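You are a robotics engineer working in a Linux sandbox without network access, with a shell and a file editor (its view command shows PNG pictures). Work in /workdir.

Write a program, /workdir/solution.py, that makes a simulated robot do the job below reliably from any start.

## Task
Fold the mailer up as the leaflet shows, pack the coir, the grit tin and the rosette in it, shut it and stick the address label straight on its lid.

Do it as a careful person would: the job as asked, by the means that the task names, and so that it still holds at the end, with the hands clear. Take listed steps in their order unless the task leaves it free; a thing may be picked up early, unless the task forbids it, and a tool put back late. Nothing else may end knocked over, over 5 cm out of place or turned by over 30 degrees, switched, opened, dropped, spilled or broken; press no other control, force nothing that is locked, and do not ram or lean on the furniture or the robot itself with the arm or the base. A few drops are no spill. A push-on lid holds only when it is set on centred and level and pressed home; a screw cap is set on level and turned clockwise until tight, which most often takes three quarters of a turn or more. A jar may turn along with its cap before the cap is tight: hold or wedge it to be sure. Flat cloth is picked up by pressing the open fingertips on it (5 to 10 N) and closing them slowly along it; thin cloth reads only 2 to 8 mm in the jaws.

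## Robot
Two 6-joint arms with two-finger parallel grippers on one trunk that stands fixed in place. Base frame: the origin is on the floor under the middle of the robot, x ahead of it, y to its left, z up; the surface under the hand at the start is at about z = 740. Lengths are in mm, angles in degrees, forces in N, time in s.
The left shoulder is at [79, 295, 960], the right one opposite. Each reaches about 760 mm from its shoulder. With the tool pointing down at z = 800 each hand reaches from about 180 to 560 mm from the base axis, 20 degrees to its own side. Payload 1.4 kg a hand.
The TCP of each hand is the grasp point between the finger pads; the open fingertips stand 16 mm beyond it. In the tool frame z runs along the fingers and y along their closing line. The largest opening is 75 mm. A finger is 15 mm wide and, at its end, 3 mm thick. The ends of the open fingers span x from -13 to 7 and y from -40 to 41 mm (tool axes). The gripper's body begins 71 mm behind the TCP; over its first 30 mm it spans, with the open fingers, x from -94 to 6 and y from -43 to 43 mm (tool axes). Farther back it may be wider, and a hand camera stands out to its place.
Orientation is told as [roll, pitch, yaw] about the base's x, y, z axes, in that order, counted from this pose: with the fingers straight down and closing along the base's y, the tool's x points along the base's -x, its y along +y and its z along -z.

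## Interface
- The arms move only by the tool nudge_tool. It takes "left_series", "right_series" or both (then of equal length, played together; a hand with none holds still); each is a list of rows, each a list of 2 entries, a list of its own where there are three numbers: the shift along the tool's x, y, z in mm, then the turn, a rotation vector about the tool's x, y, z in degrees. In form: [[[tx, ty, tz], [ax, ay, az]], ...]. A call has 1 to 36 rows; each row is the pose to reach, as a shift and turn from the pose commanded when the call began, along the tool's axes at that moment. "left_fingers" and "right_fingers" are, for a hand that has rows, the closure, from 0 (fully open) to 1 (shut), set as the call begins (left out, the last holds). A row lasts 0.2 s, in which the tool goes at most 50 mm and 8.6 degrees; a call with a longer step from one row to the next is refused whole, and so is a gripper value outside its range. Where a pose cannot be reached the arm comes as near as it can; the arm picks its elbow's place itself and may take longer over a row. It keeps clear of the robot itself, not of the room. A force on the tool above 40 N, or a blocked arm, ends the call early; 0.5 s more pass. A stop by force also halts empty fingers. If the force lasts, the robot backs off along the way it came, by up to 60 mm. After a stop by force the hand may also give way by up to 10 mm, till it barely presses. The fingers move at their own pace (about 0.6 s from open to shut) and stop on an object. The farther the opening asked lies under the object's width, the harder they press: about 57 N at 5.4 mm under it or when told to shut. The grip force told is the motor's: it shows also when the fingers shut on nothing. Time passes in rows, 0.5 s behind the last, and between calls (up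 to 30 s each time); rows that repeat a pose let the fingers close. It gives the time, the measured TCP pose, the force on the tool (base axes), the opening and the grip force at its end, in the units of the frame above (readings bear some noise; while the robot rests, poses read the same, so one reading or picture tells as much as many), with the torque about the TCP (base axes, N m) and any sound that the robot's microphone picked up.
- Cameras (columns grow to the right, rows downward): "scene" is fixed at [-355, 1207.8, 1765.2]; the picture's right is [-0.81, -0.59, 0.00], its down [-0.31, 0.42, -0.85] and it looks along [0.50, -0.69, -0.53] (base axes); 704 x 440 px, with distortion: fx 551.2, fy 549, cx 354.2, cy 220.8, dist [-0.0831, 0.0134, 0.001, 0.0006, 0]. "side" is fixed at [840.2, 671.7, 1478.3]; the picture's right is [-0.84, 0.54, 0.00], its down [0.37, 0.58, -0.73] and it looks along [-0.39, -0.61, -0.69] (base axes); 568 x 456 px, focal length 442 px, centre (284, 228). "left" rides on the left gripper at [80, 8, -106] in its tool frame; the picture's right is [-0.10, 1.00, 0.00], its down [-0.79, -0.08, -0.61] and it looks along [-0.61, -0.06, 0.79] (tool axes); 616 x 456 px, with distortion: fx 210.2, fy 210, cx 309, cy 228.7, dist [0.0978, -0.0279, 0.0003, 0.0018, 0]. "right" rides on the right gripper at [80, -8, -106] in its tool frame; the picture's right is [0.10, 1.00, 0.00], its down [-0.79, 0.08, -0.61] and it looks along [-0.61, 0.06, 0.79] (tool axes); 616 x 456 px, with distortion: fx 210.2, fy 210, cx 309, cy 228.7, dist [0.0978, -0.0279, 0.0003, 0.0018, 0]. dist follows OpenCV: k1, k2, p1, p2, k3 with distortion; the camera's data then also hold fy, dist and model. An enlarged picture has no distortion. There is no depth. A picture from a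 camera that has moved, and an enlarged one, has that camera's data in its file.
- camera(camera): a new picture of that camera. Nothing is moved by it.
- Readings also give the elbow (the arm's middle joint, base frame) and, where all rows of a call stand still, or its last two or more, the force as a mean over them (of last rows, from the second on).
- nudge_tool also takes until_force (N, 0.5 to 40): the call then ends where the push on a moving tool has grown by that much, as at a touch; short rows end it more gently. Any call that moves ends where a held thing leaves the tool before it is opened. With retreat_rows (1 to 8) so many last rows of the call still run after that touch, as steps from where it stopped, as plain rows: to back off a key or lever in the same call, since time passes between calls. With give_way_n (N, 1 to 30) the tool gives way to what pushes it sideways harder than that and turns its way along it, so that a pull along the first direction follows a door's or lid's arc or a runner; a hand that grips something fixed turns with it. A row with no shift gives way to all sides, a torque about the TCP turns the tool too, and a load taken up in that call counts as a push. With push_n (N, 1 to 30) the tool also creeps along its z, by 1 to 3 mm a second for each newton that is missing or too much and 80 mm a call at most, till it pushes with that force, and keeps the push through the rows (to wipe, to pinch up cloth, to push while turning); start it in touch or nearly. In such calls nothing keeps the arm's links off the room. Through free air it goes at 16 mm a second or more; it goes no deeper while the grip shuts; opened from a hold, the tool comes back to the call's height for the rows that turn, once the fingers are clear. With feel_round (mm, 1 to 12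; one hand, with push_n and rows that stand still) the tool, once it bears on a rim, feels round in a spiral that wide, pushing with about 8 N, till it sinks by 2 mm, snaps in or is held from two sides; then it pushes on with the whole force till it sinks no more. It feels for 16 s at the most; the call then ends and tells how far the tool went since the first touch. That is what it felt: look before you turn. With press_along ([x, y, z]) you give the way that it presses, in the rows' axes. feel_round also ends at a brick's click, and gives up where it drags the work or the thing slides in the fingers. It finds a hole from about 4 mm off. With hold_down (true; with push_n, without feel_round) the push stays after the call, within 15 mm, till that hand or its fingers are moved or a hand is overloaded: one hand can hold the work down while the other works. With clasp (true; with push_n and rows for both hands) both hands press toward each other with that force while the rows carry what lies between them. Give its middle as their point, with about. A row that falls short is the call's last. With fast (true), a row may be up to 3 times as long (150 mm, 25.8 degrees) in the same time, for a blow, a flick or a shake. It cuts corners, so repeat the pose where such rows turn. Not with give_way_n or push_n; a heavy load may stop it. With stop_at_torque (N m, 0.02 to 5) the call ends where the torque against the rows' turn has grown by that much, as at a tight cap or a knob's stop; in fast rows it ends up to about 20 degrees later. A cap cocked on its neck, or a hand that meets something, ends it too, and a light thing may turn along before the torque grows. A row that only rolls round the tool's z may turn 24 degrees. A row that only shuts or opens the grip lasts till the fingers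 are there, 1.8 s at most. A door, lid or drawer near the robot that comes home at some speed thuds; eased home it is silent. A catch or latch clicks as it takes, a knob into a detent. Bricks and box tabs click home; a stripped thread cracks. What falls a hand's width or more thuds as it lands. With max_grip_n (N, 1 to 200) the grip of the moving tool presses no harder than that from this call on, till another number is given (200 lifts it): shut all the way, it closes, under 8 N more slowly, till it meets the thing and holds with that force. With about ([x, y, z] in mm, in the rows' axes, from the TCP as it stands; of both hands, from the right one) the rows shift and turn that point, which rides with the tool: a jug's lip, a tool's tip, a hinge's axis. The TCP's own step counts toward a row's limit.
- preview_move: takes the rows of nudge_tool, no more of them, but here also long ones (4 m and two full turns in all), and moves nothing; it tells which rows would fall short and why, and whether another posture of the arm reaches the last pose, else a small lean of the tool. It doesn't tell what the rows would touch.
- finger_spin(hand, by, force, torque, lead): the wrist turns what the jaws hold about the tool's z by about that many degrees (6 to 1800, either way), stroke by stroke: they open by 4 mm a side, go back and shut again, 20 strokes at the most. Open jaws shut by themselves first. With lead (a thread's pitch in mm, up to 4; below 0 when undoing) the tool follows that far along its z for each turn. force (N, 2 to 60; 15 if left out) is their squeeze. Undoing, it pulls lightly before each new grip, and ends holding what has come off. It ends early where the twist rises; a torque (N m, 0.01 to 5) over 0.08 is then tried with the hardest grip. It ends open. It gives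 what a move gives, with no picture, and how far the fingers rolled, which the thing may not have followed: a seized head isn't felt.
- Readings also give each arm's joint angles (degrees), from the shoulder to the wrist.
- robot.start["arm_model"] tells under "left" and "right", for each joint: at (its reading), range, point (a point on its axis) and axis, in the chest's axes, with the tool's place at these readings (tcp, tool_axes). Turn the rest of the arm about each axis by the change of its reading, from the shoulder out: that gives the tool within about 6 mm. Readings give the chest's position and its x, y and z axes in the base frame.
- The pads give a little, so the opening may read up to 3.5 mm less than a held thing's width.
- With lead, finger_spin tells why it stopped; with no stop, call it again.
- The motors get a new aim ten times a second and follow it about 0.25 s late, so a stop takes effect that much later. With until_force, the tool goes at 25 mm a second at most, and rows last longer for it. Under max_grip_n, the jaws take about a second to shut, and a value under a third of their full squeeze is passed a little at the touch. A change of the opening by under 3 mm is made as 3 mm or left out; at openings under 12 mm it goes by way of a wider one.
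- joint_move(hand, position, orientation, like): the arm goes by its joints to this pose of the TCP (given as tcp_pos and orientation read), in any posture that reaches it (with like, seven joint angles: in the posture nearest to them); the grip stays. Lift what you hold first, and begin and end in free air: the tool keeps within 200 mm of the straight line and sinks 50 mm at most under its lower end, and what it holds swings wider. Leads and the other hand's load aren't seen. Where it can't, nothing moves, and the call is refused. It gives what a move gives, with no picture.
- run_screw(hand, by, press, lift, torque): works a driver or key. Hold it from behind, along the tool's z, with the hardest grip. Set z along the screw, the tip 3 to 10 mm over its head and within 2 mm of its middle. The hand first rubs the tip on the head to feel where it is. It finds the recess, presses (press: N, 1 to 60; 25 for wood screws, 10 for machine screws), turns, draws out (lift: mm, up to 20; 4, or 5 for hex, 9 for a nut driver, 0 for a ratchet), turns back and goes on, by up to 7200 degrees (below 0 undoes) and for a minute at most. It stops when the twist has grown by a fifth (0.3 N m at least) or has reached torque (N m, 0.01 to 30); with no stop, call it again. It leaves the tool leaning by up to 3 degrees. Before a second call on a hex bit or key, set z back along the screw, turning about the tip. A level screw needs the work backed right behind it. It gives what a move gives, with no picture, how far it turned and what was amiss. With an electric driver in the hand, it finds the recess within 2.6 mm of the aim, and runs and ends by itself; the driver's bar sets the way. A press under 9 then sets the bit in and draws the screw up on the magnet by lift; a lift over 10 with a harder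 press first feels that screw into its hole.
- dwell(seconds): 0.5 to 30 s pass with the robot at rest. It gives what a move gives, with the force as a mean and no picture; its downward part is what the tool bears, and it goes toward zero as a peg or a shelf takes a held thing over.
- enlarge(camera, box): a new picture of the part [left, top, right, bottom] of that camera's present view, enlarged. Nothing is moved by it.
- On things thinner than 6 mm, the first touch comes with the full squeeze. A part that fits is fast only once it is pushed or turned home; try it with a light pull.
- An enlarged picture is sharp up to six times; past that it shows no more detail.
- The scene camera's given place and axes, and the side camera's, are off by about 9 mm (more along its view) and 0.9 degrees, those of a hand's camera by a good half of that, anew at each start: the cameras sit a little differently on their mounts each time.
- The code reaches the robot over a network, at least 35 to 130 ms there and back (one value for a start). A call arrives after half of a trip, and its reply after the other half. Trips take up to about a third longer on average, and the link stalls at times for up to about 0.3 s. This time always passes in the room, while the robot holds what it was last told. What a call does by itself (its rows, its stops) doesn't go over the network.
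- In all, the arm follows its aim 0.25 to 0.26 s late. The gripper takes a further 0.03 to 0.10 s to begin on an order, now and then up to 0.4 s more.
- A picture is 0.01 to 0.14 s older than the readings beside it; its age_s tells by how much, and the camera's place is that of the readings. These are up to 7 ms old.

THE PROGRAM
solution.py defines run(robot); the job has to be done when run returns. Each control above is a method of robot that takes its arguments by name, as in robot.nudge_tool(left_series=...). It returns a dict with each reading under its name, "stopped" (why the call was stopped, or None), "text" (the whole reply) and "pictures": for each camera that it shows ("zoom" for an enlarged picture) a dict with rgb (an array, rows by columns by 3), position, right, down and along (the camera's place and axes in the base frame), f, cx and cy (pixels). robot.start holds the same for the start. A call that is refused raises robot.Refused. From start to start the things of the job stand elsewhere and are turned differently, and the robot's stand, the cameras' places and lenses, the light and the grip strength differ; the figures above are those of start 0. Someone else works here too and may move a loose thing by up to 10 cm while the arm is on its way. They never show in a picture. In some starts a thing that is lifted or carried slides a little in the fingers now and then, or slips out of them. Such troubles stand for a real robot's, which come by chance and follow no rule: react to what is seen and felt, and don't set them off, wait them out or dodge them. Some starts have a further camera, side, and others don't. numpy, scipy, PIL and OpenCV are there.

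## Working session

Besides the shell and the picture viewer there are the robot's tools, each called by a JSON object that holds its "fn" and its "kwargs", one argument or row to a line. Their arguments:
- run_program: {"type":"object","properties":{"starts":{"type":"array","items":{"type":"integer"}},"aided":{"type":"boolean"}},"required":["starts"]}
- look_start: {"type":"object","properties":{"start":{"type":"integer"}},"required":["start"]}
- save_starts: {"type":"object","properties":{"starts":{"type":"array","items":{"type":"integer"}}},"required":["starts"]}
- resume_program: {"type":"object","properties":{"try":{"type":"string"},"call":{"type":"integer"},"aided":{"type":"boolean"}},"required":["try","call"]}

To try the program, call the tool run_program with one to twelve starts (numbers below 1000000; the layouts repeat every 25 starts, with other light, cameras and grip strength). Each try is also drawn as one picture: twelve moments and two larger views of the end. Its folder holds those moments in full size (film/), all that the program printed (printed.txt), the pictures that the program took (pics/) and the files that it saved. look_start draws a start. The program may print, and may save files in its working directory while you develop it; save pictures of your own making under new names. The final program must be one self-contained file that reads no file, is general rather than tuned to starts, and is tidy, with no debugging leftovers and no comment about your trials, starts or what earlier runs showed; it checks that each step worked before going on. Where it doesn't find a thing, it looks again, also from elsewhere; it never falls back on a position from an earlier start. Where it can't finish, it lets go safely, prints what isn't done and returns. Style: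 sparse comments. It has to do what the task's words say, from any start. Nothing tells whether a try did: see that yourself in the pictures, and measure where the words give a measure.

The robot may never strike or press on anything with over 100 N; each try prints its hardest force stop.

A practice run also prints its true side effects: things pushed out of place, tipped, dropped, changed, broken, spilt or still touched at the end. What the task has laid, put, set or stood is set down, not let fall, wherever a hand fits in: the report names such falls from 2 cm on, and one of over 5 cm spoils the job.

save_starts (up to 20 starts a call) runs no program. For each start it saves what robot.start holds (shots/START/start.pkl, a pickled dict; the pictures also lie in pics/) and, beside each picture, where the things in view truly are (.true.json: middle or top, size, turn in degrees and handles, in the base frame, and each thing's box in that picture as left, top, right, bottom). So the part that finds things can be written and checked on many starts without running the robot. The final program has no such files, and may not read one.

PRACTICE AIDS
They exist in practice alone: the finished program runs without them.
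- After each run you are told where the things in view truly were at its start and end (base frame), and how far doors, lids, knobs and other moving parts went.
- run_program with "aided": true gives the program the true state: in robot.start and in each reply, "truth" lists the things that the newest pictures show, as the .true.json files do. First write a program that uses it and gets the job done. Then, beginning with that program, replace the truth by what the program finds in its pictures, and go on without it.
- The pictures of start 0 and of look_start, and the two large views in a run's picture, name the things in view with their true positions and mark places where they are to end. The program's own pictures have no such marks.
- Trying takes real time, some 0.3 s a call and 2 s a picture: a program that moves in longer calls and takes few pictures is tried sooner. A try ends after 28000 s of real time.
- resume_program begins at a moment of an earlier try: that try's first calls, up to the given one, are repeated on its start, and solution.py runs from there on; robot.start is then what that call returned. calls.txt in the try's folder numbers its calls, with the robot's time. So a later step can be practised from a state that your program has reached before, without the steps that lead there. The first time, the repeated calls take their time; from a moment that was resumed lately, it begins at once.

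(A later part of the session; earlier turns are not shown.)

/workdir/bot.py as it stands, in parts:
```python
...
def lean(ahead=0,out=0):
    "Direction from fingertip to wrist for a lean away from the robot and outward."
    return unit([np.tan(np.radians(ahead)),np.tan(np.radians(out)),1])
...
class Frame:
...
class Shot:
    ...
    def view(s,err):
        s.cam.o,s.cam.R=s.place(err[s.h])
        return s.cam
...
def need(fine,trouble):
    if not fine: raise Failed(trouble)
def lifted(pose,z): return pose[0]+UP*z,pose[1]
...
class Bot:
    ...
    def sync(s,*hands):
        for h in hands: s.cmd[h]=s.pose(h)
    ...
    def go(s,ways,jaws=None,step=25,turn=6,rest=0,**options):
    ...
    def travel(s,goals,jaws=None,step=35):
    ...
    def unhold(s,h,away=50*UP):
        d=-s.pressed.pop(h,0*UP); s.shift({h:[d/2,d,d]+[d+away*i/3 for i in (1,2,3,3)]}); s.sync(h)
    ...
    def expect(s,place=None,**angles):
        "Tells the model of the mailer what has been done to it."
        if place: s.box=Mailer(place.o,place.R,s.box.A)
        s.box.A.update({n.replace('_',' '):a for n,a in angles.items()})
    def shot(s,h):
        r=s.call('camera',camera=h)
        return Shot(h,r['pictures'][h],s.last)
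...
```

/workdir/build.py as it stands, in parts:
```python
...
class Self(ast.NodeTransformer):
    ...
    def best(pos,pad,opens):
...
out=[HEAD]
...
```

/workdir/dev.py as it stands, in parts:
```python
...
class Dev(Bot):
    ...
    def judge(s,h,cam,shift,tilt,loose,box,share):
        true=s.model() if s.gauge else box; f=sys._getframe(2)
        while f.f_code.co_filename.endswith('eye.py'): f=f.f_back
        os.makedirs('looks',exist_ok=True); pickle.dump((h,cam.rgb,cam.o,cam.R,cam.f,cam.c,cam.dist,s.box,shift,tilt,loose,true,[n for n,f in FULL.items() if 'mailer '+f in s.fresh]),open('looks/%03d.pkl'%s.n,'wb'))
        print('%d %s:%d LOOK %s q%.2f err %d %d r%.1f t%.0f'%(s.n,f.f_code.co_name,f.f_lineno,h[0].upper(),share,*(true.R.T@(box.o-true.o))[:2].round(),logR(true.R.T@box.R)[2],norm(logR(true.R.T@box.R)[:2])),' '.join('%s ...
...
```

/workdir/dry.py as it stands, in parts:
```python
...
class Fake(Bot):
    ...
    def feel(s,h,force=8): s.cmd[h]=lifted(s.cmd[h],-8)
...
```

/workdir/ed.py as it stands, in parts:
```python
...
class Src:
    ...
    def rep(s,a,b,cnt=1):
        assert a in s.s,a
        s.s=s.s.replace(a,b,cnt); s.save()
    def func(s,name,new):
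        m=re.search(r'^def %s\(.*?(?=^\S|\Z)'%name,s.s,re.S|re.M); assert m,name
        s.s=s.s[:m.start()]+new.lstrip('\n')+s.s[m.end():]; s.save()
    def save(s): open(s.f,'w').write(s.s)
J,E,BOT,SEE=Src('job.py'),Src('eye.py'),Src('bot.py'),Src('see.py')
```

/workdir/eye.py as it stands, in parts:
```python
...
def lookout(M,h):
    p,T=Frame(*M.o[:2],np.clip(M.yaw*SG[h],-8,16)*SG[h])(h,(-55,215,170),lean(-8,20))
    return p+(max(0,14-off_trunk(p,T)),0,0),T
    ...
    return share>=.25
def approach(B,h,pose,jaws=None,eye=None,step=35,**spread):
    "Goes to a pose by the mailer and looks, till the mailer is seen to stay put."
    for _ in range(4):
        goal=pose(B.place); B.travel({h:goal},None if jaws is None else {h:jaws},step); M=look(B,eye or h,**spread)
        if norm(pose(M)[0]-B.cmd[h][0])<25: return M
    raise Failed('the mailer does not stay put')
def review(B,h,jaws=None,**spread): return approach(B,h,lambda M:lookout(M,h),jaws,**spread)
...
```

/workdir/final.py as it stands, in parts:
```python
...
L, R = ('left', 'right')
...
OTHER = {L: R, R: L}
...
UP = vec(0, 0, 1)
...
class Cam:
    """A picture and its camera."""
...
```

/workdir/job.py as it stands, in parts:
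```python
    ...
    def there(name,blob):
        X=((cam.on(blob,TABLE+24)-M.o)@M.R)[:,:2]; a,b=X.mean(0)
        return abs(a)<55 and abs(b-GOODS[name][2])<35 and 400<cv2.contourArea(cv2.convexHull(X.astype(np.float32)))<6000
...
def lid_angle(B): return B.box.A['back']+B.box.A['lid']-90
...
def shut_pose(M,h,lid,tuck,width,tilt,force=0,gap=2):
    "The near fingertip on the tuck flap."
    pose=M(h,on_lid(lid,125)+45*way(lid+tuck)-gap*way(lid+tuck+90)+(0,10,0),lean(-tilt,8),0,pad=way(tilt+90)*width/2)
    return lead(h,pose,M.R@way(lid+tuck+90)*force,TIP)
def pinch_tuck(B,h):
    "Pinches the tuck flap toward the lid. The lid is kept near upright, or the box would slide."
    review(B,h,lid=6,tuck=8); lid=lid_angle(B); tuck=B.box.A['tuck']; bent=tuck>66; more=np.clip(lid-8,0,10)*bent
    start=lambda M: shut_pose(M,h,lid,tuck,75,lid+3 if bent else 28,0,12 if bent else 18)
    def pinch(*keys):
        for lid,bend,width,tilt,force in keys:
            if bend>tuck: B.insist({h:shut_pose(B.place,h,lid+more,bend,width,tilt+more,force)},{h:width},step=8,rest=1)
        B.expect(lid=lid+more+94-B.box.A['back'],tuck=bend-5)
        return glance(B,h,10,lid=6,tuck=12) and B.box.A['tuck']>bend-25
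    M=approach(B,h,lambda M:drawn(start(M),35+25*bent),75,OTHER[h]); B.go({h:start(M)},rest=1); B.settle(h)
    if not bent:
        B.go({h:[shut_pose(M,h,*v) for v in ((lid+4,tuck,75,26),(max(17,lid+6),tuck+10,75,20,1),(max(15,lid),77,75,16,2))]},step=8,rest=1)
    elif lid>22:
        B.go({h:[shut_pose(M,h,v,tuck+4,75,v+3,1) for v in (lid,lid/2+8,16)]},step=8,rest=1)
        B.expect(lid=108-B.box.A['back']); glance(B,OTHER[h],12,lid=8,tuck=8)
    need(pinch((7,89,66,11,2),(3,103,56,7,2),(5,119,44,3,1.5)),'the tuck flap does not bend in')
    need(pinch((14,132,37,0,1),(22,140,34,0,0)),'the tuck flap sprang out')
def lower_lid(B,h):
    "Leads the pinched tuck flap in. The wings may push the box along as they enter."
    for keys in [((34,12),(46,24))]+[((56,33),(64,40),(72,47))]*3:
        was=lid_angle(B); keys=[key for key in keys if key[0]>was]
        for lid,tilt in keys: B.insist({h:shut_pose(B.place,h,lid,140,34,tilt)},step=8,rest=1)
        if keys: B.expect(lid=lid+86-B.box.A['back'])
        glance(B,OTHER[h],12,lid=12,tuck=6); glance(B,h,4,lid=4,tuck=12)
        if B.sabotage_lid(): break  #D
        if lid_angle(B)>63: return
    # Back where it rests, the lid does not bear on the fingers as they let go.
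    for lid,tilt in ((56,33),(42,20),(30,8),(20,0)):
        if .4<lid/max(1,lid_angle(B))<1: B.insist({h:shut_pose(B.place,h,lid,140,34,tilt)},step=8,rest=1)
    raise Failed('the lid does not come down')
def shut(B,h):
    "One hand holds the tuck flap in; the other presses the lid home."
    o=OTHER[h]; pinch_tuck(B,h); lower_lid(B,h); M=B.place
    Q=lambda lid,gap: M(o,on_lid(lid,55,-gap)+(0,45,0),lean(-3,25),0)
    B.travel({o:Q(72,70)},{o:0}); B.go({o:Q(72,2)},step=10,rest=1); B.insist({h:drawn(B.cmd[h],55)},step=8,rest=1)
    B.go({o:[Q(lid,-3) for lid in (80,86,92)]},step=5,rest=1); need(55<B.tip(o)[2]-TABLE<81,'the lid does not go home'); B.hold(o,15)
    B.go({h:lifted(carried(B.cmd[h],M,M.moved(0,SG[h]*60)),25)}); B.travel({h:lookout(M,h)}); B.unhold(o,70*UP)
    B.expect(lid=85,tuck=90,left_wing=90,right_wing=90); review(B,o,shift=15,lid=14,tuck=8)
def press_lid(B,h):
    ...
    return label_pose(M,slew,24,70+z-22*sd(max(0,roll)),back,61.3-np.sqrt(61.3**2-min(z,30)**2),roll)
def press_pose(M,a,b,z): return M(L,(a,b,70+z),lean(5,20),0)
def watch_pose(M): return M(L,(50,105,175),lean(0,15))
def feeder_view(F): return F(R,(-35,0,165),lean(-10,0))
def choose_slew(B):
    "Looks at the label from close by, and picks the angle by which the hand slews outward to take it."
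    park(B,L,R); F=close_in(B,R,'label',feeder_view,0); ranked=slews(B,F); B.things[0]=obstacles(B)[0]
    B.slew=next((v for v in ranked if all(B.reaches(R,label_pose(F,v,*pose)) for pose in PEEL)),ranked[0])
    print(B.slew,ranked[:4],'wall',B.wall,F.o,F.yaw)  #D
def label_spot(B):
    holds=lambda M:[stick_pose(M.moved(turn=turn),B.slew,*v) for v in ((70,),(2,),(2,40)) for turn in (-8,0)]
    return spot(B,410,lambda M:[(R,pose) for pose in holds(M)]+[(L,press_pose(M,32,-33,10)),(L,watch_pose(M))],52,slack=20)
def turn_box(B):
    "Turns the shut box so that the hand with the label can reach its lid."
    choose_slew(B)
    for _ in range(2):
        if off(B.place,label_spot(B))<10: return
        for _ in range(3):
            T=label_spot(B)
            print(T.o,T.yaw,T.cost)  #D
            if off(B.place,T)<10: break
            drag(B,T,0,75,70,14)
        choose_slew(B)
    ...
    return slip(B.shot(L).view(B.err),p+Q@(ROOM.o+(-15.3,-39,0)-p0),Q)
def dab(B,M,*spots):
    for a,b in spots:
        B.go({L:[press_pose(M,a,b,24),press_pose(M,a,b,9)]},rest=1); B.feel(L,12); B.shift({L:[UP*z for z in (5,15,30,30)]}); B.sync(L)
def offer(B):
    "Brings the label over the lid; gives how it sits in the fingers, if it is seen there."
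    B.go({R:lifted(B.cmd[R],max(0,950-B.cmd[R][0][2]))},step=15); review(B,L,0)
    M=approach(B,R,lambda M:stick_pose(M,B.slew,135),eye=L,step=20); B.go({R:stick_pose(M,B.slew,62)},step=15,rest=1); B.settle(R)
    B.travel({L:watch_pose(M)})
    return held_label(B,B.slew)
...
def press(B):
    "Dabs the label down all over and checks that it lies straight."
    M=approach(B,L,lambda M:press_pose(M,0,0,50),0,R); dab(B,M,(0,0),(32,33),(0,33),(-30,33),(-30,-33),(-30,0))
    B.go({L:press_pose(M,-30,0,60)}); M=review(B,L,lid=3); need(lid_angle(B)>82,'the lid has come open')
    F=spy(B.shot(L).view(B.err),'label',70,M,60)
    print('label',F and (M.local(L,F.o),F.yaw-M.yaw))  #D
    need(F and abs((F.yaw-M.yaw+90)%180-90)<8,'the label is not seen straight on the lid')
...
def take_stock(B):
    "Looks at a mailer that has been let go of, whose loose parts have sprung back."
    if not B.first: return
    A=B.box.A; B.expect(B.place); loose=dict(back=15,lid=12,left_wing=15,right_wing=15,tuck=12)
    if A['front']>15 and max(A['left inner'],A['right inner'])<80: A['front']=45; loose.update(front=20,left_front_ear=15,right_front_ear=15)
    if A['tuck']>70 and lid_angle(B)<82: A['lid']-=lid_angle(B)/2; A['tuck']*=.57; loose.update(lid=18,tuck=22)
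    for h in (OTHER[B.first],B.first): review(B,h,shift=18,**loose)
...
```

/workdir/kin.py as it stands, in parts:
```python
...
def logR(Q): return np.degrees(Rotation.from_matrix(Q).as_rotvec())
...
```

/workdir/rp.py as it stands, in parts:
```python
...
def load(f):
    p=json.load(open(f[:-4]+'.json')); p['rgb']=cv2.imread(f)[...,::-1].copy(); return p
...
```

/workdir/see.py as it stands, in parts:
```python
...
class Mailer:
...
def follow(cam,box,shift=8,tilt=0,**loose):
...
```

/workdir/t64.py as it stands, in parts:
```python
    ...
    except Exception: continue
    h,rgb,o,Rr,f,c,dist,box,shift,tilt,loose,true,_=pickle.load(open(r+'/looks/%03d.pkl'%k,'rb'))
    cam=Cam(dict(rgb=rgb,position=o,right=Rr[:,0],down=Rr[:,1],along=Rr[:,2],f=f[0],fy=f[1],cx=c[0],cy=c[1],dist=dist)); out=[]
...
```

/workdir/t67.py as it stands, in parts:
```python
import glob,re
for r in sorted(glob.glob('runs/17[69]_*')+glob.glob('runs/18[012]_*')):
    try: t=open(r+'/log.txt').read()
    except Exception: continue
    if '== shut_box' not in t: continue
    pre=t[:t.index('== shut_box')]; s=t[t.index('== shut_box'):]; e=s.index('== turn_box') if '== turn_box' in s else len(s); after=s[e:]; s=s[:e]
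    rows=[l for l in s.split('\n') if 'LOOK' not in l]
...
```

```bash
cd /workdir && cat > t68.py <<'E'
import sys,glob,pickle,re
from job import *
import dev
runs=sorted(glob.glob('runs/18[012]_*'))[int(sys.argv[1])::2]
for r in runs:
    try: t=open(r+'/log.txt').read()
    except Exception: continue
    if '== turn_box' not in t or r.endswith('180_start61x'): continue
    i=t.index('== turn_box'); i=t.rfind('LOOK',0,i); i=t.rfind('\n',0,i)
    for k,fn in re.findall(r'^(\d+) (\w+):\d+ LOOK',t[i:],re.M):
        h,rgb,o,Rr,f,c,dist,box,shift,tilt,loose,true,_=pickle.load(open(r+'/looks/%03d.pkl'%int(k),'rb'))
        sprung=true.A['back']+true.A['lid']-90<86
        if fn=='drag' or not (sprung or fn in ('shut','press')): continue
        cam=Cam(dict(rgb=rgb,position=o,right=Rr[:,0],down=Rr[:,1],along=Rr[:,2],f=f[0],fy=f[1],cx=c[0],cy=c[1],dist=dist)); out=[]
        for lid,tuck in ((90.5,89),(79,99)):
            b=Mailer(box.o,box.R,box.A|{'back':90,'lid':lid,'tuck':tuck}); fb,sh=follow(cam,b,8,lid=2.5,tuck=3); out.append((sh,fb.A['back']+fb.A['lid']-90,*(true.R.T@(fb.o-true.o))[:2]))
        print(r[5:],k,fn,h[0],'true %.0f'%(true.A['back']+true.A['lid']-90),' | '.join('%.2f %3.0f e%2.0f %2.0f'%v for v in out),'<<<' if (out[1][0]>out[0][0])!=sprung else '',flush=True)
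E
(python3 t68.py 0 > o0.txt &  python3 t68.py 1 > o1.txt; wait); cat o0.txt o1.txt | sort | awk '{print}' | cut -c1-110
```

```text
180_start51 455 shut r true 92 0.53  91 e-0  1 | 0.50  87 e-1  1 
180_start51 557 press l true 92 0.53  91 e 1  0 | 0.49  87 e 0 -0 
180_start53 670 shut r true 92 0.52  91 e-1 -1 | 0.50  88 e-2 -1 
180_start53 727 stick l true 79 0.44  91 e-0 -1 | 0.51  78 e-0 -2 
180_start53 784 press l true 92 0.52  91 e 0 -0 | 0.50  87 e-0  0 
180_start61 530 shut r true 79 0.45  90 e 0 -1 | 0.53  79 e 0 -0 
180_start61 577 stick l true 80 0.44  90 e 2 -0 | 0.44  84 e 1 -0 <<<
180_start61 663 press l true 92 0.08  90 e-8 -128 | 0.08  84 e-5 -130 
180_start61 665 press l true 92 0.40  91 e-0  1 | 0.37  88 e-1 -0 
180_start61 705 press l true 92 0.39  91 e 1  1 | 0.36  87 e 0  1 
180_start68 490 shut r true 92 0.55  91 e 1  1 | 0.51  88 e 0  1 
180_start68 622 press l true 92 0.42  91 e 0  2 | 0.36  86 e-0  2 
180_start69 489 shut r true 92 0.49  91 e-0  1 | 0.44  88 e-1  1 
180_start69 592 press l true 92 0.53  91 e 2  1 | 0.46  88 e 1  1 
180_start71 486 shut r true 92 0.55  91 e-0  2 | 0.51  87 e-2 -1 
180_start71 590 press l true 92 0.54  91 e 1  2 | 0.47  80 e 1  1 
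180_start77 532 shut r true 92 0.51  91 e 1 -1 | 0.47  88 e 0  0 
180_start77 636 press l true 92 0.53  91 e-0 -0 | 0.49  88 e-1 -1 
180_start82 465 shut r true 92 0.47  90 e-1  1 | 0.48  88 e-1  1 <<<
180_start82 568 press l true 92 0.52  91 e 1 -0 | 0.50  88 e 0 -1 
180_start87 468 shut r true 92 0.50  91 e-0 -0 | 0.43  87 e-2 -2 
180_start87 575 press l true 92 0.47  91 e-0 -0 | 0.44  86 e-1  0 
181_start28 614 shut r true 92 0.55  91 e-1  1 | 0.54  88 e-1  0 
181_start28 703 press r true 92 0.53  91 e-0 -0 | 0.46  81 e 0  0 
181_start28 730 press l true 92 0.54  91 e-1  0 | 0.52  87 e-2  0 
181_start36 569 shut r true 79 0.40  90 e-0  0 | 0.49  79 e-0  0 
181_start36 594 offer l true 79 0.41  91 e-0 -1 | 0.49  78 e 0 -3 
181_start36 596 offer l true 79 0.43  91 e-1 -2 | 0.46  84 e-1 -1 
181_start36 626 press r true 92 0.48  91 e 1 -0 | 0.43  89 e 0 -2 
181_start36 653 press l true 92 0.50  91 e 0  0 | 0.46  77 e 1 -1 
181_start40 488 shut r true 92 0.51  91 e 0 -2 | 0.49  88 e-0 -2 
181_start40 550 offer l true 81 0.43  90 e 2  1 | 0.52  80 e 2  1 
181_start40 553 offer l true 81 0.43  89 e 2  1 | 0.51  80 e 2  1 
181_start40 582 press r true 92 0.49  91 e 1 -2 | 0.41  78 e 2 -1 
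181_start40 609 press l true 92 0.46  91 e-1  0 | 0.37  77 e-1 -0 
181_start42 450 shut r true 92 0.48  91 e 1 -1 | 0.46  88 e-0 -1 
181_start42 551 press r true 92 0.51  91 e-0 -0 | 0.44  80 e-0  1 
181_start42 578 press l true 92 0.48  91 e 1  1 | 0.40  78 e 1  1 
181_start75 482 shut r true 92 0.52  92 e-2 -1 | 0.52  89 e-2 -1 
181_start75 562 press r true 92 0.51  91 e-3  0 | 0.46  88 e-4  1 
181_start75 589 press l true 92 0.42  91 e-2 -0 | 0.38  86 e-2  0 
181_start80 486 shut r true 92 0.50  91 e-0  1 | 0.50  88 e-1  2 
181_start80 566 press r true 92 0.52  91 e 0  0 | 0.45  88 e-1 -2 
181_start80 593 press l true 92 0.50  91 e-0 -0 | 0.44  78 e-1  0 
181_start95 479 shut r true 92 0.54  91 e-0  2 | 0.50  88 e-1  2 
181_start95 558 press r true 92 0.49  91 e 0  1 | 0.47  82 e 1  1 
181_start95 585 press l true 92 0.45  91 e-0  0 | 0.40  86 e-1  1 
182_start101 455 shut r true 92 0.51  92 e-0  3 | 0.49  88 e-1  3 
182_start101 548 press r true 92 0.52  91 e 1  1 | 0.42  82 e 1  1 
182_start101 575 press l true 92 0.45  91 e 1 -0 | 0.38  77 e 2 -2 
182_start102 492 shut r true 92 0.47  91 e-2  0 | 0.43  88 e-2  1 
182_start102 538 offer l true 80 0.43  89 e-1 -0 | 0.49  79 e-1 -1 
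182_start102 541 offer l true 80 0.44  89 e-0 -1 | 0.46  85 e-0  0 
182_start102 570 press r true 92 0.49  91 e 0 -0 | 0.41  79 e 1  0 
182_start102 597 press l true 92 0.47  90 e 0 -0 | 0.41  77 e 1 -1 
182_start106 500 shut r true 92 0.52  90 e-1  0 | 0.46  88 e-1 -0 
182_start106 581 press r true 92 0.49  91 e-0  1 | 0.44  88 e-1 -0 
182_start106 608 press l true 92 0.53  91 e 0  1 | 0.49  88 e-0  2 
182_start108 502 shut r true 92 0.49  92 e 1  0 | 0.45  86 e 0  0 
182_start108 581 press r true 92 0.50  91 e 0 -1 | 0.42  81 e-0 -1 
182_start108 608 press l true 92 0.47  90 e 0 -1 | 0.46  87 e-0 -1 
182_start109 505 shut r true 92 0.52  91 e 1 -0 | 0.47  88 e 0  0 
182_start109 649 press r true 92 0.48  91 e 1 -1 | 0.40  77 e 1 -0 
182_start109 676 press l true 92 0.51  91 e-1  1 | 0.44  77 e-0 -0 
182_start110 487 shut r true 92 0.54  91 e-1  0 | 0.45  88 e-2 -0 
182_start110 566 press r true 92 0.54  91 e-0 -1 | 0.44  81 e-0 -0 
182_start110 593 press l true 92 0.54  91 e 0 -1 | 0.54  87 e-1 -0 
182_start113 531 shut r true 91 0.46  91 e-2 -1 | 0.44  88 e-3 -0 
182_start113 610 press r true 92 0.39  90 e-2 -1 | 0.39  81 e-0 -0 
182_start113 637 press l true 92 0.49  90 e-0 -1 | 0.45  88 e-1 -1 
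182_start116 490 shut r true 92 0.53  89 e-1 -1 | 0.49  87 e-1 -3 
182_start116 566 press r true 92 0.52  91 e-1 -2 | 0.43  81 e-1 -2 
182_start116 593 press l true 92 0.50  91 e-1 -0 | 0.44  86 e-2  0 
182_start124 510 shut r true 92 0.49  91 e 2 -0 | 0.47  88 e 1 -0 
182_start124 589 press r true 92 0.51  91 e 1 -2 | 0.43  81 e 1 -2 
182_start124 616 press l true 92 0.54  91 e 2  1 | 0.50  87 e 1  1 
182_start79 464 shut r true 92 0.48  92 e-3 -1 | 0.44  88 e-4 -1 
182_start79 541 press r true 92 0.46  91 e-3 -1 | 0.38  81 e-2 -0 
182_start79 568 press l true 92 0.46  91 e-1 -1 | 0.42  87 e-2 -0 
```

```bash
cd /workdir && ls keep/*.py; ls runs/179_start55 runs/180_start53; W=150 ./sg 179_start55 shut_box turn_box | head -30;  W=150 ./sg 182_start102 shut_box turn_box | head -16; W=150 ./sg 179_start57 shut_box turn_box | head -24
```

```text
keep/bot_180b.py
keep/bot_181.py
keep/bot_182.py
keep/bot_183.py
keep/eye_180b.py
keep/eye_181.py
keep/eye_182.py
keep/eye_183.py
keep/final_183.py
keep/job_173.py
keep/job_175.py
keep/job_176.py
keep/job_179.py
keep/job_180a.py
keep/job_180b.py
keep/job_181.py
keep/job_182.py
keep/job_183.py
keep/kin_183.py
keep/see_181.py
keep/see_182.py
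keep/see_183.py
runs/179_start55:
calls.txt
film
film.png
log.txt
looks
pics
printed.txt
solution.py

runs/180_start53:
calls.txt
film
film.png
log.txt
looks
pics
printed.txt
solution.py
== shut_box /432 t=805
433 approach:72 trav L -50 215 170 F -2 0 -1 w30.4
434 shut:446 LOOK L q0.51 err 1 0 r-1.0 t0 lid=-4/-4? tuck=46/49? Linn=92/98
435 shut:448 trav L 74 9 289 F -8 7 -5 w74.9
436 shut:448 go L 87 8 259 F 0 -1 3 w74.9
437 shut:448 sett L 89 7 257 F -9 7 -5 w74.9
438 shut:448 sett L 90 8 258 F -9 7 -5 w74.9
439 shut:449 go L 10 14 189 F 0 0 5 w74.9 lid=24 tuck=77
440 shut:450 insi L 18 15 188 F -6 4 0 w64 lid=18 tuck=86 x=424 y=5
441 shut:450 insi L 27 15 182 F -11 6 -1 w54.1 lid=14 tuck=100
442 shut:450 insi L 25 15 171 F -11 7 -1 w43.2 tuck=114
443 shut:450 insi L 19 15 157 F -3 0 6 w37.3 lid=21 tuck=125
444 shut:450 insi L 10 15 145 F 6 -6 8 w33.3 lid=29 tuck=134 Lwin=86
445 shut:451 LOOK L q0.46 err 1 0 r-0.4 t0 lid=29/29 tuck=135/134 Linn=91/98
446 shut:452 insi L -4 15 131 F 3 -4 7 w33.3 lid=40 Rwin=88
447 shut:452 insi L -15 15 116 F 4 -5 2 w33.3 lid=52 Lwin=88 x=429
448 shut:452 insi L -22 15 102 F 2 -3 2 w33.3 lid=62
449 shut:452 insi L -27 14 92 F 1 -1 2 w33.3 lid=68 x=432
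450 shut:452 insi L -28 14 81 F -2 1 5 w33.3 lid=75
451 shut:453 LOOK L q0.39 err 0 0 r0.0 t0 lid=69/75 tuck=136/135 Linn=91/98
452 shut:455 trav R 27 48 152 F -8 4 -2 w0
453 shut:455 trav R 33 46 154 F -10 5 -3 w0
454 shut:455 go R 6 49 89 F 6 -1 3 w0
455 shut:455 insi L -71 13 116 F 3 -5 -3 w33 tuck=102 x=436
456 shut:456 go R 3 49 72 F 0 2 13 w0 lid=91 tuck=89
457 shut:456 hold R 3 49 72 F 1 2 11 w0
458 shut:456 hold R 3 50 71 F 1 0 16 w0
459 shut:457 go L -71 77 144 F 2 -4 -2 w33
460 shut:457 trav L -57 217 167 F -6 0 -1 w33
461 shut:457 trav L -61 212 169 F 7 1 1 w33
== shut_box /458 t=794
459 approach:74 trav L -56 215 171 F -4 0 -1 w30.2
460 pinch_tuck:480 LOOK L q0.54 err 1 1 r0.2 t0 lid=-5/-5? tuck=47/50? Rtop=87/77 Rinn=92/102
461 approach:74 trav L 78 15 290 F -7 8 -5 w75.1
462 pinch_tuck:487 LOOK R q0.51 err 0 3 r0.5 t0 Rtop=87/77 Rinn=92/102
463 pinch_tuck:487 go L 91 18 260 F -5 5 -2 w75.1
464 pinch_tuck:487 sett L 91 15 257 F -1 1 1 w75.1
465 pinch_tuck:489 go L 23 16 201 F -7 7 -1 w75.1 lid=17 tuck=79
466 pinch:484 insi L 35 16 198 F -8 8 0 w66.1 lid=11 tuck=90 x=404
467 pinch:484 insi L 40 17 189 F -10 7 1 w56 lid=8 tuck=104
468 pinch:484 insi L 37 17 175 F -7 4 3 w44.1 lid=10 tuck=122
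469 pinch:486 LOOK L q0.43 err -2 3 r0.4 t0 lid=10/10 tuck=121/122 Rtop=87/77
470 pinch:484 insi L 21 16 159 F 0 0 6 w37.3 lid=17 tuck=129
471 pinch:484 insi L 15 15 144 F 7 -7 5 w32.6 lid=23 tuck=144
472 pinch:486 LOOK L q0.41 err -2 -1 r0.3 t0 lid=25/23 tuck=143/144 Rtop=87/77
473 lower_lid:496 insi L 1 14 132 F 5 -5 6 w32.6 lid=35 Rwin=88
== shut_box /505 t=898
506 approach:72 trav L -59 215 169 F -5 -1 -2 w30.4
507 shut:446 LOOK L q0.55 err 3 3 r0.7 t0 lid=2/2? tuck=38/38? Rtop=87/80 Rinn=92/99
508 shut:448 trav L 61 16 289 F -8 7 -5 w74.9
509 shut:448 go L 74 16 259 F -1 0 3 w74.9
510 shut:448 sett L 79 12 258 F -9 8 -4 w74.9
511 shut:448 sett L 79 13 257 F 3 -3 3 w74.9
512 shut:449 go L 11 15 191 F -2 1 5 w74.9 lid=26 tuck=72
513 shut:450 insi L 11 16 188 F -8 5 0 w64 tuck=75 x=429 y=7
514 shut:450 insi L 5 17 181 F -10 6 0 w53.9 tuck=79 x=443 yaw=-2
515 shut:450 insi L -1 17 170 F -11 6 0 w43 tuck=89 x=447
516 shut:450 insi L -10 18 160 F -12 4 4 w37.8 lid=35
517 shut:450 insi L -31 18 143 F 0 0 1 w34.3 lid=50 tuck=69 Lwin=88 Rwin=88 x=454 yaw=-4 !! row 3 (left hand): the held thing left the tool
518 shut:450 insi L -32 18 144 F -6 3 0 w33.9 tuck=65
519 shut:451 LOOK L q0.19 err -50 1 r1.7 t0 lid=19/50 tuck=136/64 Rtop=87/80
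520 shut:452 insi L -47 18 131 F 6 -4 3 w33.9 lid=59 tuck=58 x=460
521 shut:452 insi L -57 19 116 F 5 -5 1 w33.6 lid=66
522 shut:452 insi L -65 18 102 F 4 -4 -1 w33.6 lid=72 tuck=55
523 shut:452 insi L -69 17 92 F 0 0 3 w33.9 lid=76
524 shut:452 insi L -72 18 81 F 0 1 4 w33.6 lid=80 x=465
525 shut:453 LOOK L q0.15 err -37 4 r-0.8 t0 lid=76/80 tuck=133/54
526 shut:455 trav R -34 42 147 F -6 4 0 w0
527 shut:455 trav R -24 39 151 F -9 6 -2 w0
528 shut:455 go R -53 46 83 F 7 -3 0 w0 lid=86 tuck=48
```

```bash
cd /workdir && diff keep/job_183.py job.py; diff keep/eye_183.py eye.py; diff keep/bot_183.py bot.py; cat ed.py; cat dry.py | head -60
```

```text
6a7,16
> def flaps(B):
>     "Points on the low parts that stand out at the mailer's sides, in its axes."
>     M=B.place; card=(B.box.edges(M.o)[0]-M.o)@M.R
>     return card[(card[:,2]<60)&(abs(card[:,1])>104)]
> def partway(M,T,k): return Frame(*(M.o+(T.o-M.o)*k)[:2],M.yaw+(T.yaw-M.yaw)*k)
> def detour(B,T,pose):
>     "A place halfway to T by which the mailer, and a hand that holds it in this pose, keep off the things around."
>     M=B.place; half=partway(M,T,.5); p,A=pose(ROOM); parts=flaps(B),HAND@A.T+p-ROOM.o
>     def free(b): return sum(clearance(B,partway(half.moved(0,b),end,k),part) for end in (M,T) for k in (0,.3,.6) for part in parts)-abs(b)/3
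>     return half.moved(0,max(range(-30,31,10),key=free))
10c20
<     now=B.place; card=(B.box.edges(now.o)[0]-now.o)@now.R; card=card[(card[:,2]<60)&(abs(card[:,1])>104)]
---
>     now=B.place; card=flaps(B)
20c30
<         cost+=3*max(0,3-min(clearance(B,Frame(*(now.o+(M.o-now.o)*k)[:2],now.yaw+(M.yaw-now.yaw)*k),card) for k in (.3,.65)))
---
>         cost+=3*max(0,3-min(clearance(B,partway(now,M,k),card) for k in (.3,.65)))
85a96
> def crease_view(M,h): return M(h,(40,220,130),lean(-3,5),0)
118,119c129,133
<     M=crease_spot(B,h); B.go({h:G(wall,18,16),o:H(40)},step=15); B.go({o:H(14)},rest=1); B.hold(o,22)
<     B.go({h:[G(70,16,22),G(90,10,30),G(104,0,32),G(106,0,32,z=-10)]},step=12,rest=1); B.unhold(o,M.axes(o)@(-12,10,25))
---
>     M=crease_spot(B,h); held=lambda F: wing_pose(F,h,wall,wall,18,16); via=detour(B,M,held)
>     B.go({h:[held(via),held(M)],o:[pin_pose(via,o,40),H(40)]},step=15,rest=1)
>     lag=(held(M)[0]-B.pose(h)[0])@M.R[:,0]; M=M.moved(-np.clip(lag-4,0,20)); B.go({o:H(14)},rest=1); B.hold(o,22)
>     print('lag',lag,M.o,M.yaw,via.o)  #D
>     B.go({h:[G(70,16,22),G(90,10,30),G(104,0,32),wing_pose(M,h,117,104,0,32,z=-6)]},step=12,rest=1); B.unhold(o,M.axes(o)@(-12,10,25))
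121c135
<     B.go({h:[G(125,-5,32,z=-10),G(144,-10,32,z=-10)],o:M(o,(40,220,130),lean(-3,5),0)},step=16,rest=1)
---
>     B.go({h:[G(125,-5,32,z=-10),B.eased(h,G(144,-10,32,z=-10),2)],o:crease_view(M,o)},step=16,rest=1)
122a137,145
> def swung_over(B,h):
>     "Looks how far the back wall has swung over; the lid may have bent in its stead."
>     cam=B.shot(OTHER[h]).view(B.err); M=B.place; fits=[]
>     for wall,lid in ((137,8),(98,57)):
>         B.expect(M,back=wall,lid=lid,**{h+'_wing':-5}); fits.append(follow(cam,B.box,12,back=10,lid=12,**{h+'_wing':8}))
>     box,share=max(fits,key=lambda f:f[1])
>     B.judge(OTHER[h],cam,12,0,{'back':10,'lid':12,h+'_wing':8},box,share)  #D
>     B.expect(back=60,lid=0); need(share>.17,'the mailer is not to be seen as it should be'); B.expect(Frame(*box.o[:2],logR(box.R)[2]))
>     return box.A['back']>97
125,127c148
<     h=B.first; o=OTHER[h]; B.expect(back=137,lid=8,**{h+'_wing':-5}); M=look(B,o,12,free=False,back=10,lid=12,**{h+'_wing':8})
<     out=(B.cmd[h][0]-wing_pose(M,h,144,144,-10,32)[0])@M.axes(h)[:,1]; B.expect(back=75,lid=0)
<     print('out',out)  #D
---
>     h=B.first; o=OTHER[h]
130,132c151,159
<     B.go({o:[P(22,50,110,0),P(22,50,56)]},rest=1)
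<     for wall,force in ((142,3),(156,7),(167,6),(173,6),(178,5)):
<         B.go({h:G(min(wall,160),138,z=-4),o:lead(o,P(64+57*cd(wall),50,2+60*sd(wall)),M.R@(-force,0,-2*force),TIP)},step=5,rest=1)
---
>     for again in range(3):
>         if again: B.go({h:G(144,138,z=-8),o:[P(20,50,70),P(22,60,120,0),crease_view(M,o)]},step=15,rest=1)
>         need(holding(B,h) and swung_over(B,h),'the back wall does not swing over'); M=B.place; heights=[]
>         out=(B.cmd[h][0]-wing_pose(M,h,144,144,-10,32)[0])@M.axes(h)[:,1]; B.expect(back=75); B.go({o:[P(22,50,110,0),P(22,50,56)]},rest=1)
>         for wall,force in ((142,3),(156,7),(167,6),(173,6),(178,5)):
>             B.go({h:G(min(wall,160),138,z=-4),o:lead(o,P(64+57*cd(wall),50,2+60*sd(wall)),M.R@(-force,0,-2*force),TIP)},step=5,rest=1)
>             heights.append(B.tip(o)[2]-TABLE)
>         if min(heights)<32: break
>     need(min(heights)<50,'the back wall cannot be pressed down')
162c189
<     o=OTHER[h]; grip_wing(B,h); was=B.place; M=spot(B,380,lambda M:front_poses(M,h),32,12*SG[h]); half=Frame(*(was.o+M.o)[:2]/2,(was.yaw+M.yaw)/2); z=18
---
>     o=OTHER[h]; grip_wing(B,h); was=B.place; M=spot(B,380,lambda M:front_poses(M,h),32,12*SG[h]); half=partway(was,M,.5); z=18
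520a548,552
> def press_lid(B,h):
>     "Presses a nearly shut lid home near its front edge."
>     M=B.place; lid=lid_angle(B); Q=lambda lid,gap: M(h,on_lid(lid,96,-gap)+(0,30,0),lean(-3,20),0)
>     B.travel({h:Q(lid,65)},{h:0}); B.go({h:Q(lid,8)},rest=1); B.settle(h); B.go({h:Q(92,-3)},step=5,rest=1); B.hold(h,18); B.unhold(h,70*UP)
>     B.expect(lid=177-B.box.A['back'],tuck=90); review(B,h,shift=10,lid=8,tuck=8)
522c554,556
<     if lid_angle(B)<82: shut(B,L)
---
>     if lid_angle(B)<66: shut(B,L)
>     for _ in range(3):
>         if 60<lid_angle(B)<85: press_lid(B,R)
50,51c50,51
< def look(B,h,shift=8,tilt=0,free=True,**loose):
<     "Updates the model of the mailer from a hand's picture; a free hand may look from elsewhere."
---
> def look(B,h,shift=8,tilt=0,**loose):
>     "Updates the model of the mailer from a hand's picture, if need be from elsewhere."
59c59
<         if share>=(.27 if free else .17):
---
>         if share>=.27:
62d61
<         if not free: break
103c103
<     def eased(s,h,pose):
---
>     def eased(s,h,pose,spare=6):
107,108c107,108
<             p=p+(max(0,8-off_trunk(p,T)),0,0); q=ik(h,*read_pose(h,(p,T),s.err[h]))[0]
<             T=true_pose(h,np.clip(q,LIMITS[:,0]+6,LIMITS[:,1]-6),s.err[h])[1]
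---
>             p=p+(max(0,spare+2-off_trunk(p,T)),0,0); q=ik(h,*read_pose(h,(p,T),s.err[h]))[0]
>             T=true_pose(h,np.clip(q,LIMITS[:,0]+spare,LIMITS[:,1]-spare),s.err[h])[1]
import re
class Src:
    def __init__(s,f): s.f=f; s.s=open(f).read()
    def rep(s,a,b,cnt=1):
        assert a in s.s,a
        s.s=s.s.replace(a,b,cnt); s.save()
    def func(s,name,new):
        m=re.search(r'^def %s\(.*?(?=^\S|\Z)'%name,s.s,re.S|re.M); assert m,name
        s.s=s.s[:m.start()]+new.lstrip('\n')+s.s[m.end():]; s.save()
    def save(s): open(s.f,'w').write(s.s)
J,E,BOT,SEE=Src('job.py'),Src('eye.py'),Src('bot.py'),Src('see.py')
"dry run of stages: IK margins by line for given places"
import sys, job, eye, bot, dev, t1, collections, model
from job import *
class Fake(Bot):
    clicks=property(lambda s:len(s.rows),lambda s,v:None)
    def __init__(s,box,first,th=None):
        s.err={h:np.zeros(18) for h in SG}; s.cmd={h:parked(h) for h in SG}; s.pressed={}; s.packed=set(); s.wall=-900; s.stop=None; s.box=box; s.first=first; s.rows=[]; s.both=[]; s.w={L:0,R:0}
        s.last={L+'_moment':[-9,0,0],R+'_moment':[9,0,0]}; th=th or t1.things(13)
        s.seen={k:Frame(*th[n]['centre'][:2],th[n]['yaw']+90*(k=='label')) for k,n in zip(FOOT,('coir','grit tin','rosette','address label'))}
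    def pose(s,h): return s.cmd[h]
    def force(s,h): return vec(0,0,30)
    def width(s,h): return 70 if sys._getframe(1).f_code.co_name=='pry' else 9 if sys._getframe(1).f_code.co_name in("seat","stroke","palm") else 50
    def feel(s,h,force=8): s.cmd[h]=lifted(s.cmd[h],-8)
    def reaches(s,h,pose): return True
    def judge_thing(s,*a): pass
    def pic(s,*a): pass
    def sabotage(s,h): return False
    def sabotage_lid(s): return False
    keep_label=pic
    def send(s,rows,jaws=None,**k):
        f=sys._getframe(1)
        while not f.f_code.co_filename.endswith('job.py'): f=f.f_back
        s.w.update(jaws or {})
        for i in range(len(next(iter(rows.values())))): s.both.append(('%s:%d'%(f.f_code.co_name,f.f_lineno),*[rows[h][i] if h in rows else s.cmd[h] for h in SG],dict(s.w)))
        for h,w in rows.items(): s.cmd[h]=w[-1]; s.rows+=[('%s:%d%s'%(f.f_code.co_name,f.f_lineno,h[0].upper()),h,p,s.w[h],s.box.copy()) for p in w]
        return True
def nolook(B,h,*a,**k):
    if B.box.A['back']>95 and B.box.A['front']>80: B.box.A['back']=90
    return B.place
job.look=eye.look=nolook; job.glance=lambda *a,**k:True
job.holding=lambda *a:True; STAGES=[f for fs in STEPS.values() for f in fs]
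job.front_edge=lambda *a:50; job.swung_over=lambda *a:True
job.need=lambda *a:None
job.scout=lambda *a:None; job.held_label=lambda *a:np.zeros(3); job.spy=lambda *a,**k:None; Fake.shot=lambda s,h:type("S",(),{"view":lambda s,e:None})()
def close_in(B,h,name,pose,jaws): B.travel({h:pose(B.seen[name])},{h:jaws}); return B.seen[name]
job.close_in=close_in
def unpacked(B,real=job.unpacked):
    B.shot=lambda h:type('S',(),{'view':lambda s,e:None})(); job.spy=lambda *a,**k:B.place; job.blobs=lambda *a:[]; real(B); return []
job.unpacked=unpacked
def costed(M): M.cost=0; return M
def dry(first,place,stages=None,things=None):
    if things is None: job.spot=lambda B,x,*a,**k:costed(Frame(x,*place))
    B=Fake(Mailer((380,place[0],740),rv(UP*place[1])),first); B.things=things
    for f in stages or STAGES[1:]: f(B)
    return B
def worst(B,lim=4):
    W={}
    for tag,h,p,w,box in B.rows:
        q,m=ik(h,*p); j=np.minimum(q-LIMITS[:,0],LIMITS[:,1]-q)
        if off_trunk(*p)<0 and off_trunk(*p)<W.get(tag+'T',(0,))[0]: W[tag+'T']=off_trunk(*p),''
        if m<W.get(tag,(lim,))[0]: W[tag]=m,'J%d'%(j.argmin()+1) if j.min()<=m+1e-6 else 'far'
    return ' '.join('%s %.0f%s'%(t,*v) for t,v in W.items())
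def arms(B,lim=25):
    W={}
    for tag,pl,pr,w in B.both[::2]: W[tag]=min(W.get(tag,999),model.arms(pl,pr))
    return ' '.join('%s[%d]'%kv for kv in W.items() if kv[1]<lim)
def hands(B,lim=25):
    W={}
    for tag,pl,pr,w in B.both[::2]:
        if norm(pl[0]-pr[0])<330: W[tag]=min(W.get(tag,(999,)),model.hands(pl,w[L],pr,w[R]))
```

```bash
cd /workdir && cat > e1.py <<'E'
from ed import *
E.rep('''def approach(''','''def weigh(B,h,guesses,shift,**loose):
    "The mailer and the share of edges found, from the guess at its angles that fits a hand's picture best."
    cam=B.shot(h).view(B.err); M=B.place
    box,share=max((follow(cam,Mailer(M.o,M.R,B.box.A|guess),shift,**loose) for guess in guesses),key=lambda f:f[1])
    B.judge(h,cam,shift,0,loose,box,share)  #D
    return box,share
def approach(''')
J.func('swung_over','''
def swung_over(B,h):
    "Looks how far the back wall has swung over; the lid may have bent in its stead."
    guesses=[{'back':wall,'lid':lid,h+' wing':-5} for wall,lid in ((137,8),(98,57))]
    box,share=weigh(B,OTHER[h],guesses,12,back=10,lid=12,**{h+'_wing':8}); B.expect(back=60,lid=0)
    need(share>.17,'the mailer is not to be seen as it should be'); B.expect(Frame(*box.o[:2],logR(box.R)[2]))
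    return box.A['back']>97
''')
J.rep('(22,140,34,0,0)','(22,138,37,0,0)')
J.rep('shut_pose(B.place,h,lid,140,34,tilt)','shut_pose(B.place,h,lid,138,37,tilt)',2)
J.rep("B.travel({h:lookout(M,h)}); B.unhold(o,70*UP)\n","B.travel({h:lookout(M,h)}); B.unhold(o,12*UP); B.go({o:lifted(B.cmd[o],58)})\n")
J.func('press_lid','')
J.func('shut_box','''
def press_pose(M,a,b,z): return M(L,(a,b,70+z),lean(5,20),0)
def dab(B,M,*spots):
    for a,b in spots:
        B.go({L:[press_pose(M,a,b,24),press_pose(M,a,b,9)]},rest=1); B.feel(L,12); B.shift({L:[UP*z for z in (3,6,10,15,30,30)]}); B.sync(L)
def lid_home(B):
    "Looks whether the lid lies shut or has sprung back."
    review(B,L,lid=8,tuck=8)
    if lid_angle(B)>74:
        B.box=weigh(B,L,[dict(back=90,lid=90.5,tuck=89),dict(back=90,lid=79,tuck=99)],8,lid=2.5,tuck=3)[0]
    return lid_angle(B)>85
def press_lid(B):
    "Presses the lid home, unless it is seen to be there."
    for a in (-30,-45,-10,-30):
        if lid_home(B): return
        M=B.place; B.travel({L:press_pose(M,a,0,80)},{L:0}); dab(B,M,(a,0)); B.go({L:press_pose(M,a,0,60)}); B.expect(lid=86,tuck=92)
def shut_box(B):
    if lid_angle(B)<62: shut(B,L)
    if 60<lid_angle(B)<75: press_lid(B)
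    need(lid_angle(B)>74,'the lid does not stay shut'); B.expect(lid=180-B.box.A['back'],tuck=88)
''')
s=J.s; i=s.rindex("def press_pose("); j=s.index("\n",i)+1; s=s[:i]+s[j:]
i=s.rindex("def dab("); j=s.index("def offer("); s=s[:i]+s[j:]; J.s=s; J.save()
J.rep('''    "Dabs the label down all over and checks that it lies straight."''','''    "Dabs the label down all over; checks that the lid stays shut and that the label lies straight."''')
J.rep('''B.go({L:press_pose(M,-30,0,60)}); M=review(B,L,lid=3); need(lid_angle(B)>82,'the lid has come open')''','''B.go({L:press_pose(M,-30,0,60)}); press_lid(B); need(lid_home(B),'the lid does not stay shut'); M=B.place''')
J.rep("if A['tuck']>70 and lid_angle(B)<82:","if A['tuck']>(70 if lid_angle(B)<62 else 110):")
E
python3 e1.py && sed -n '/^def shut(/,/^def label_pose/p;/^def press(/,/^def prepare/p' job.py; grep -h "crease_back" runs/18[012]_*/log.txt | grep " go " | awk '{print $2,$3,$4,$5,$6,$7,$8,$9,$10,$11,$12,$13,$14,$15,$16,$17}' | head -12
```

```text
def shut(B,h):
    "One hand holds the tuck flap in; the other presses the lid home."
    o=OTHER[h]; pinch_tuck(B,h); lower_lid(B,h); M=B.place
    Q=lambda lid,gap: M(o,on_lid(lid,55,-gap)+(0,45,0),lean(-3,25),0)
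    B.travel({o:Q(72,70)},{o:0}); B.go({o:Q(72,2)},step=10,rest=1); B.insist({h:drawn(B.cmd[h],55)},step=8,rest=1)
    B.go({o:[Q(lid,-3) for lid in (80,86,92)]},step=5,rest=1); need(55<B.tip(o)[2]-TABLE<81,'the lid does not go home'); B.hold(o,15)
    B.go({h:lifted(carried(B.cmd[h],M,M.moved(0,SG[h]*60)),25)}); B.travel({h:lookout(M,h)}); B.unhold(o,12*UP); B.go({o:lifted(B.cmd[o],58)})
    B.expect(lid=85,tuck=90,left_wing=90,right_wing=90); review(B,o,shift=15,lid=14,tuck=8)
def press_pose(M,a,b,z): return M(L,(a,b,70+z),lean(5,20),0)
def dab(B,M,*spots):
    for a,b in spots:
        B.go({L:[press_pose(M,a,b,24),press_pose(M,a,b,9)]},rest=1); B.feel(L,12); B.shift({L:[UP*z for z in (3,6,10,15,30,30)]}); B.sync(L)
def lid_home(B):
    "Looks whether the lid lies shut or has sprung back."
    review(B,L,lid=8,tuck=8)
    if lid_angle(B)>74:
        B.box=weigh(B,L,[dict(back=90,lid=90.5,tuck=89),dict(back=90,lid=79,tuck=99)],8,lid=2.5,tuck=3)[0]
    return lid_angle(B)>85
def press_lid(B):
    "Presses the lid home, unless it is seen to be there."
    for a in (-30,-45,-10,-30):
        if lid_home(B): return
        M=B.place; B.travel({L:press_pose(M,a,0,80)},{L:0}); dab(B,M,(a,0)); B.go({L:press_pose(M,a,0,60)}); B.expect(lid=86,tuck=92)
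def shut_box(B):
    if lid_angle(B)<62: shut(B,L)
    if 60<lid_angle(B)<75: press_lid(B)
    need(lid_angle(B)>74,'the lid does not stay shut'); B.expect(lid=180-B.box.A['back'],tuck=88)
def label_pose(F,slew,tilt,z,back=0,a=0,roll=0):
def press(B):
    "Dabs the label down all over; checks that the lid stays shut and that the label lies straight."
    M=approach(B,L,lambda M:press_pose(M,0,0,50),0,R); dab(B,M,(0,0),(32,33),(0,33),(-30,33),(-30,-33),(-30,0))
    B.go({L:press_pose(M,-30,0,60)}); press_lid(B); need(lid_home(B),'the lid does not stay shut'); M=B.place
    F=spy(B.shot(L).view(B.err),'label',70,M,60)
    print('label',F and (M.local(L,F.o),F.yaw-M.yaw))  #D
    need(F and abs((F.yaw-M.yaw+90)%180-90)<8,'the label is not seen straight on the lid')
def prepare(B):
crease_back:129 go R 24 52 57 F -5 2 1 w0 back=136 Lbe=-2 Rbe=-2  
crease_back:131 go L -31 145 88 F 0 -5 -4 w2.1 R 11 53 45 F
crease_back:131 go L -39 144 78 F -5 3 10 w2.1 R 3 55 35 F
crease_back:131 go L -41 144 75 F -4 2 9 w2.1 R 1 57 28 F
crease_back:131 go L -43 144 71 F 1 -1 2 w2.1 R -2 57 23 F
crease_back:131 go L -42 145 67 F 2 -6 -1 w2.1 R -3 57 17 F
crease_back:132 go L -17 146 81 F -10 -10 -3 w3.2 lid=-53 Lbe=-79 Lwin=-3 Rbe=-79 
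crease_back:133 go L -23 145 95 F 0 -2 -4 w2.1 R 20 55 64 F
crease_back:133 go R 96 233 132 F -8 2 -1 w0     
crease_back:134 go L 62 142 136 F -7 -1 -1 w2.1 Lwin=3 x=406 y=-25 yaw=3 
crease_back:129 go R 20 52 59 F -9 6 1 w0 back=136 Lbe=-2 Rbe=-2  
crease_back:131 go L -28 145 91 F 2 -7 -8 w2 R 11 53 46 F
```

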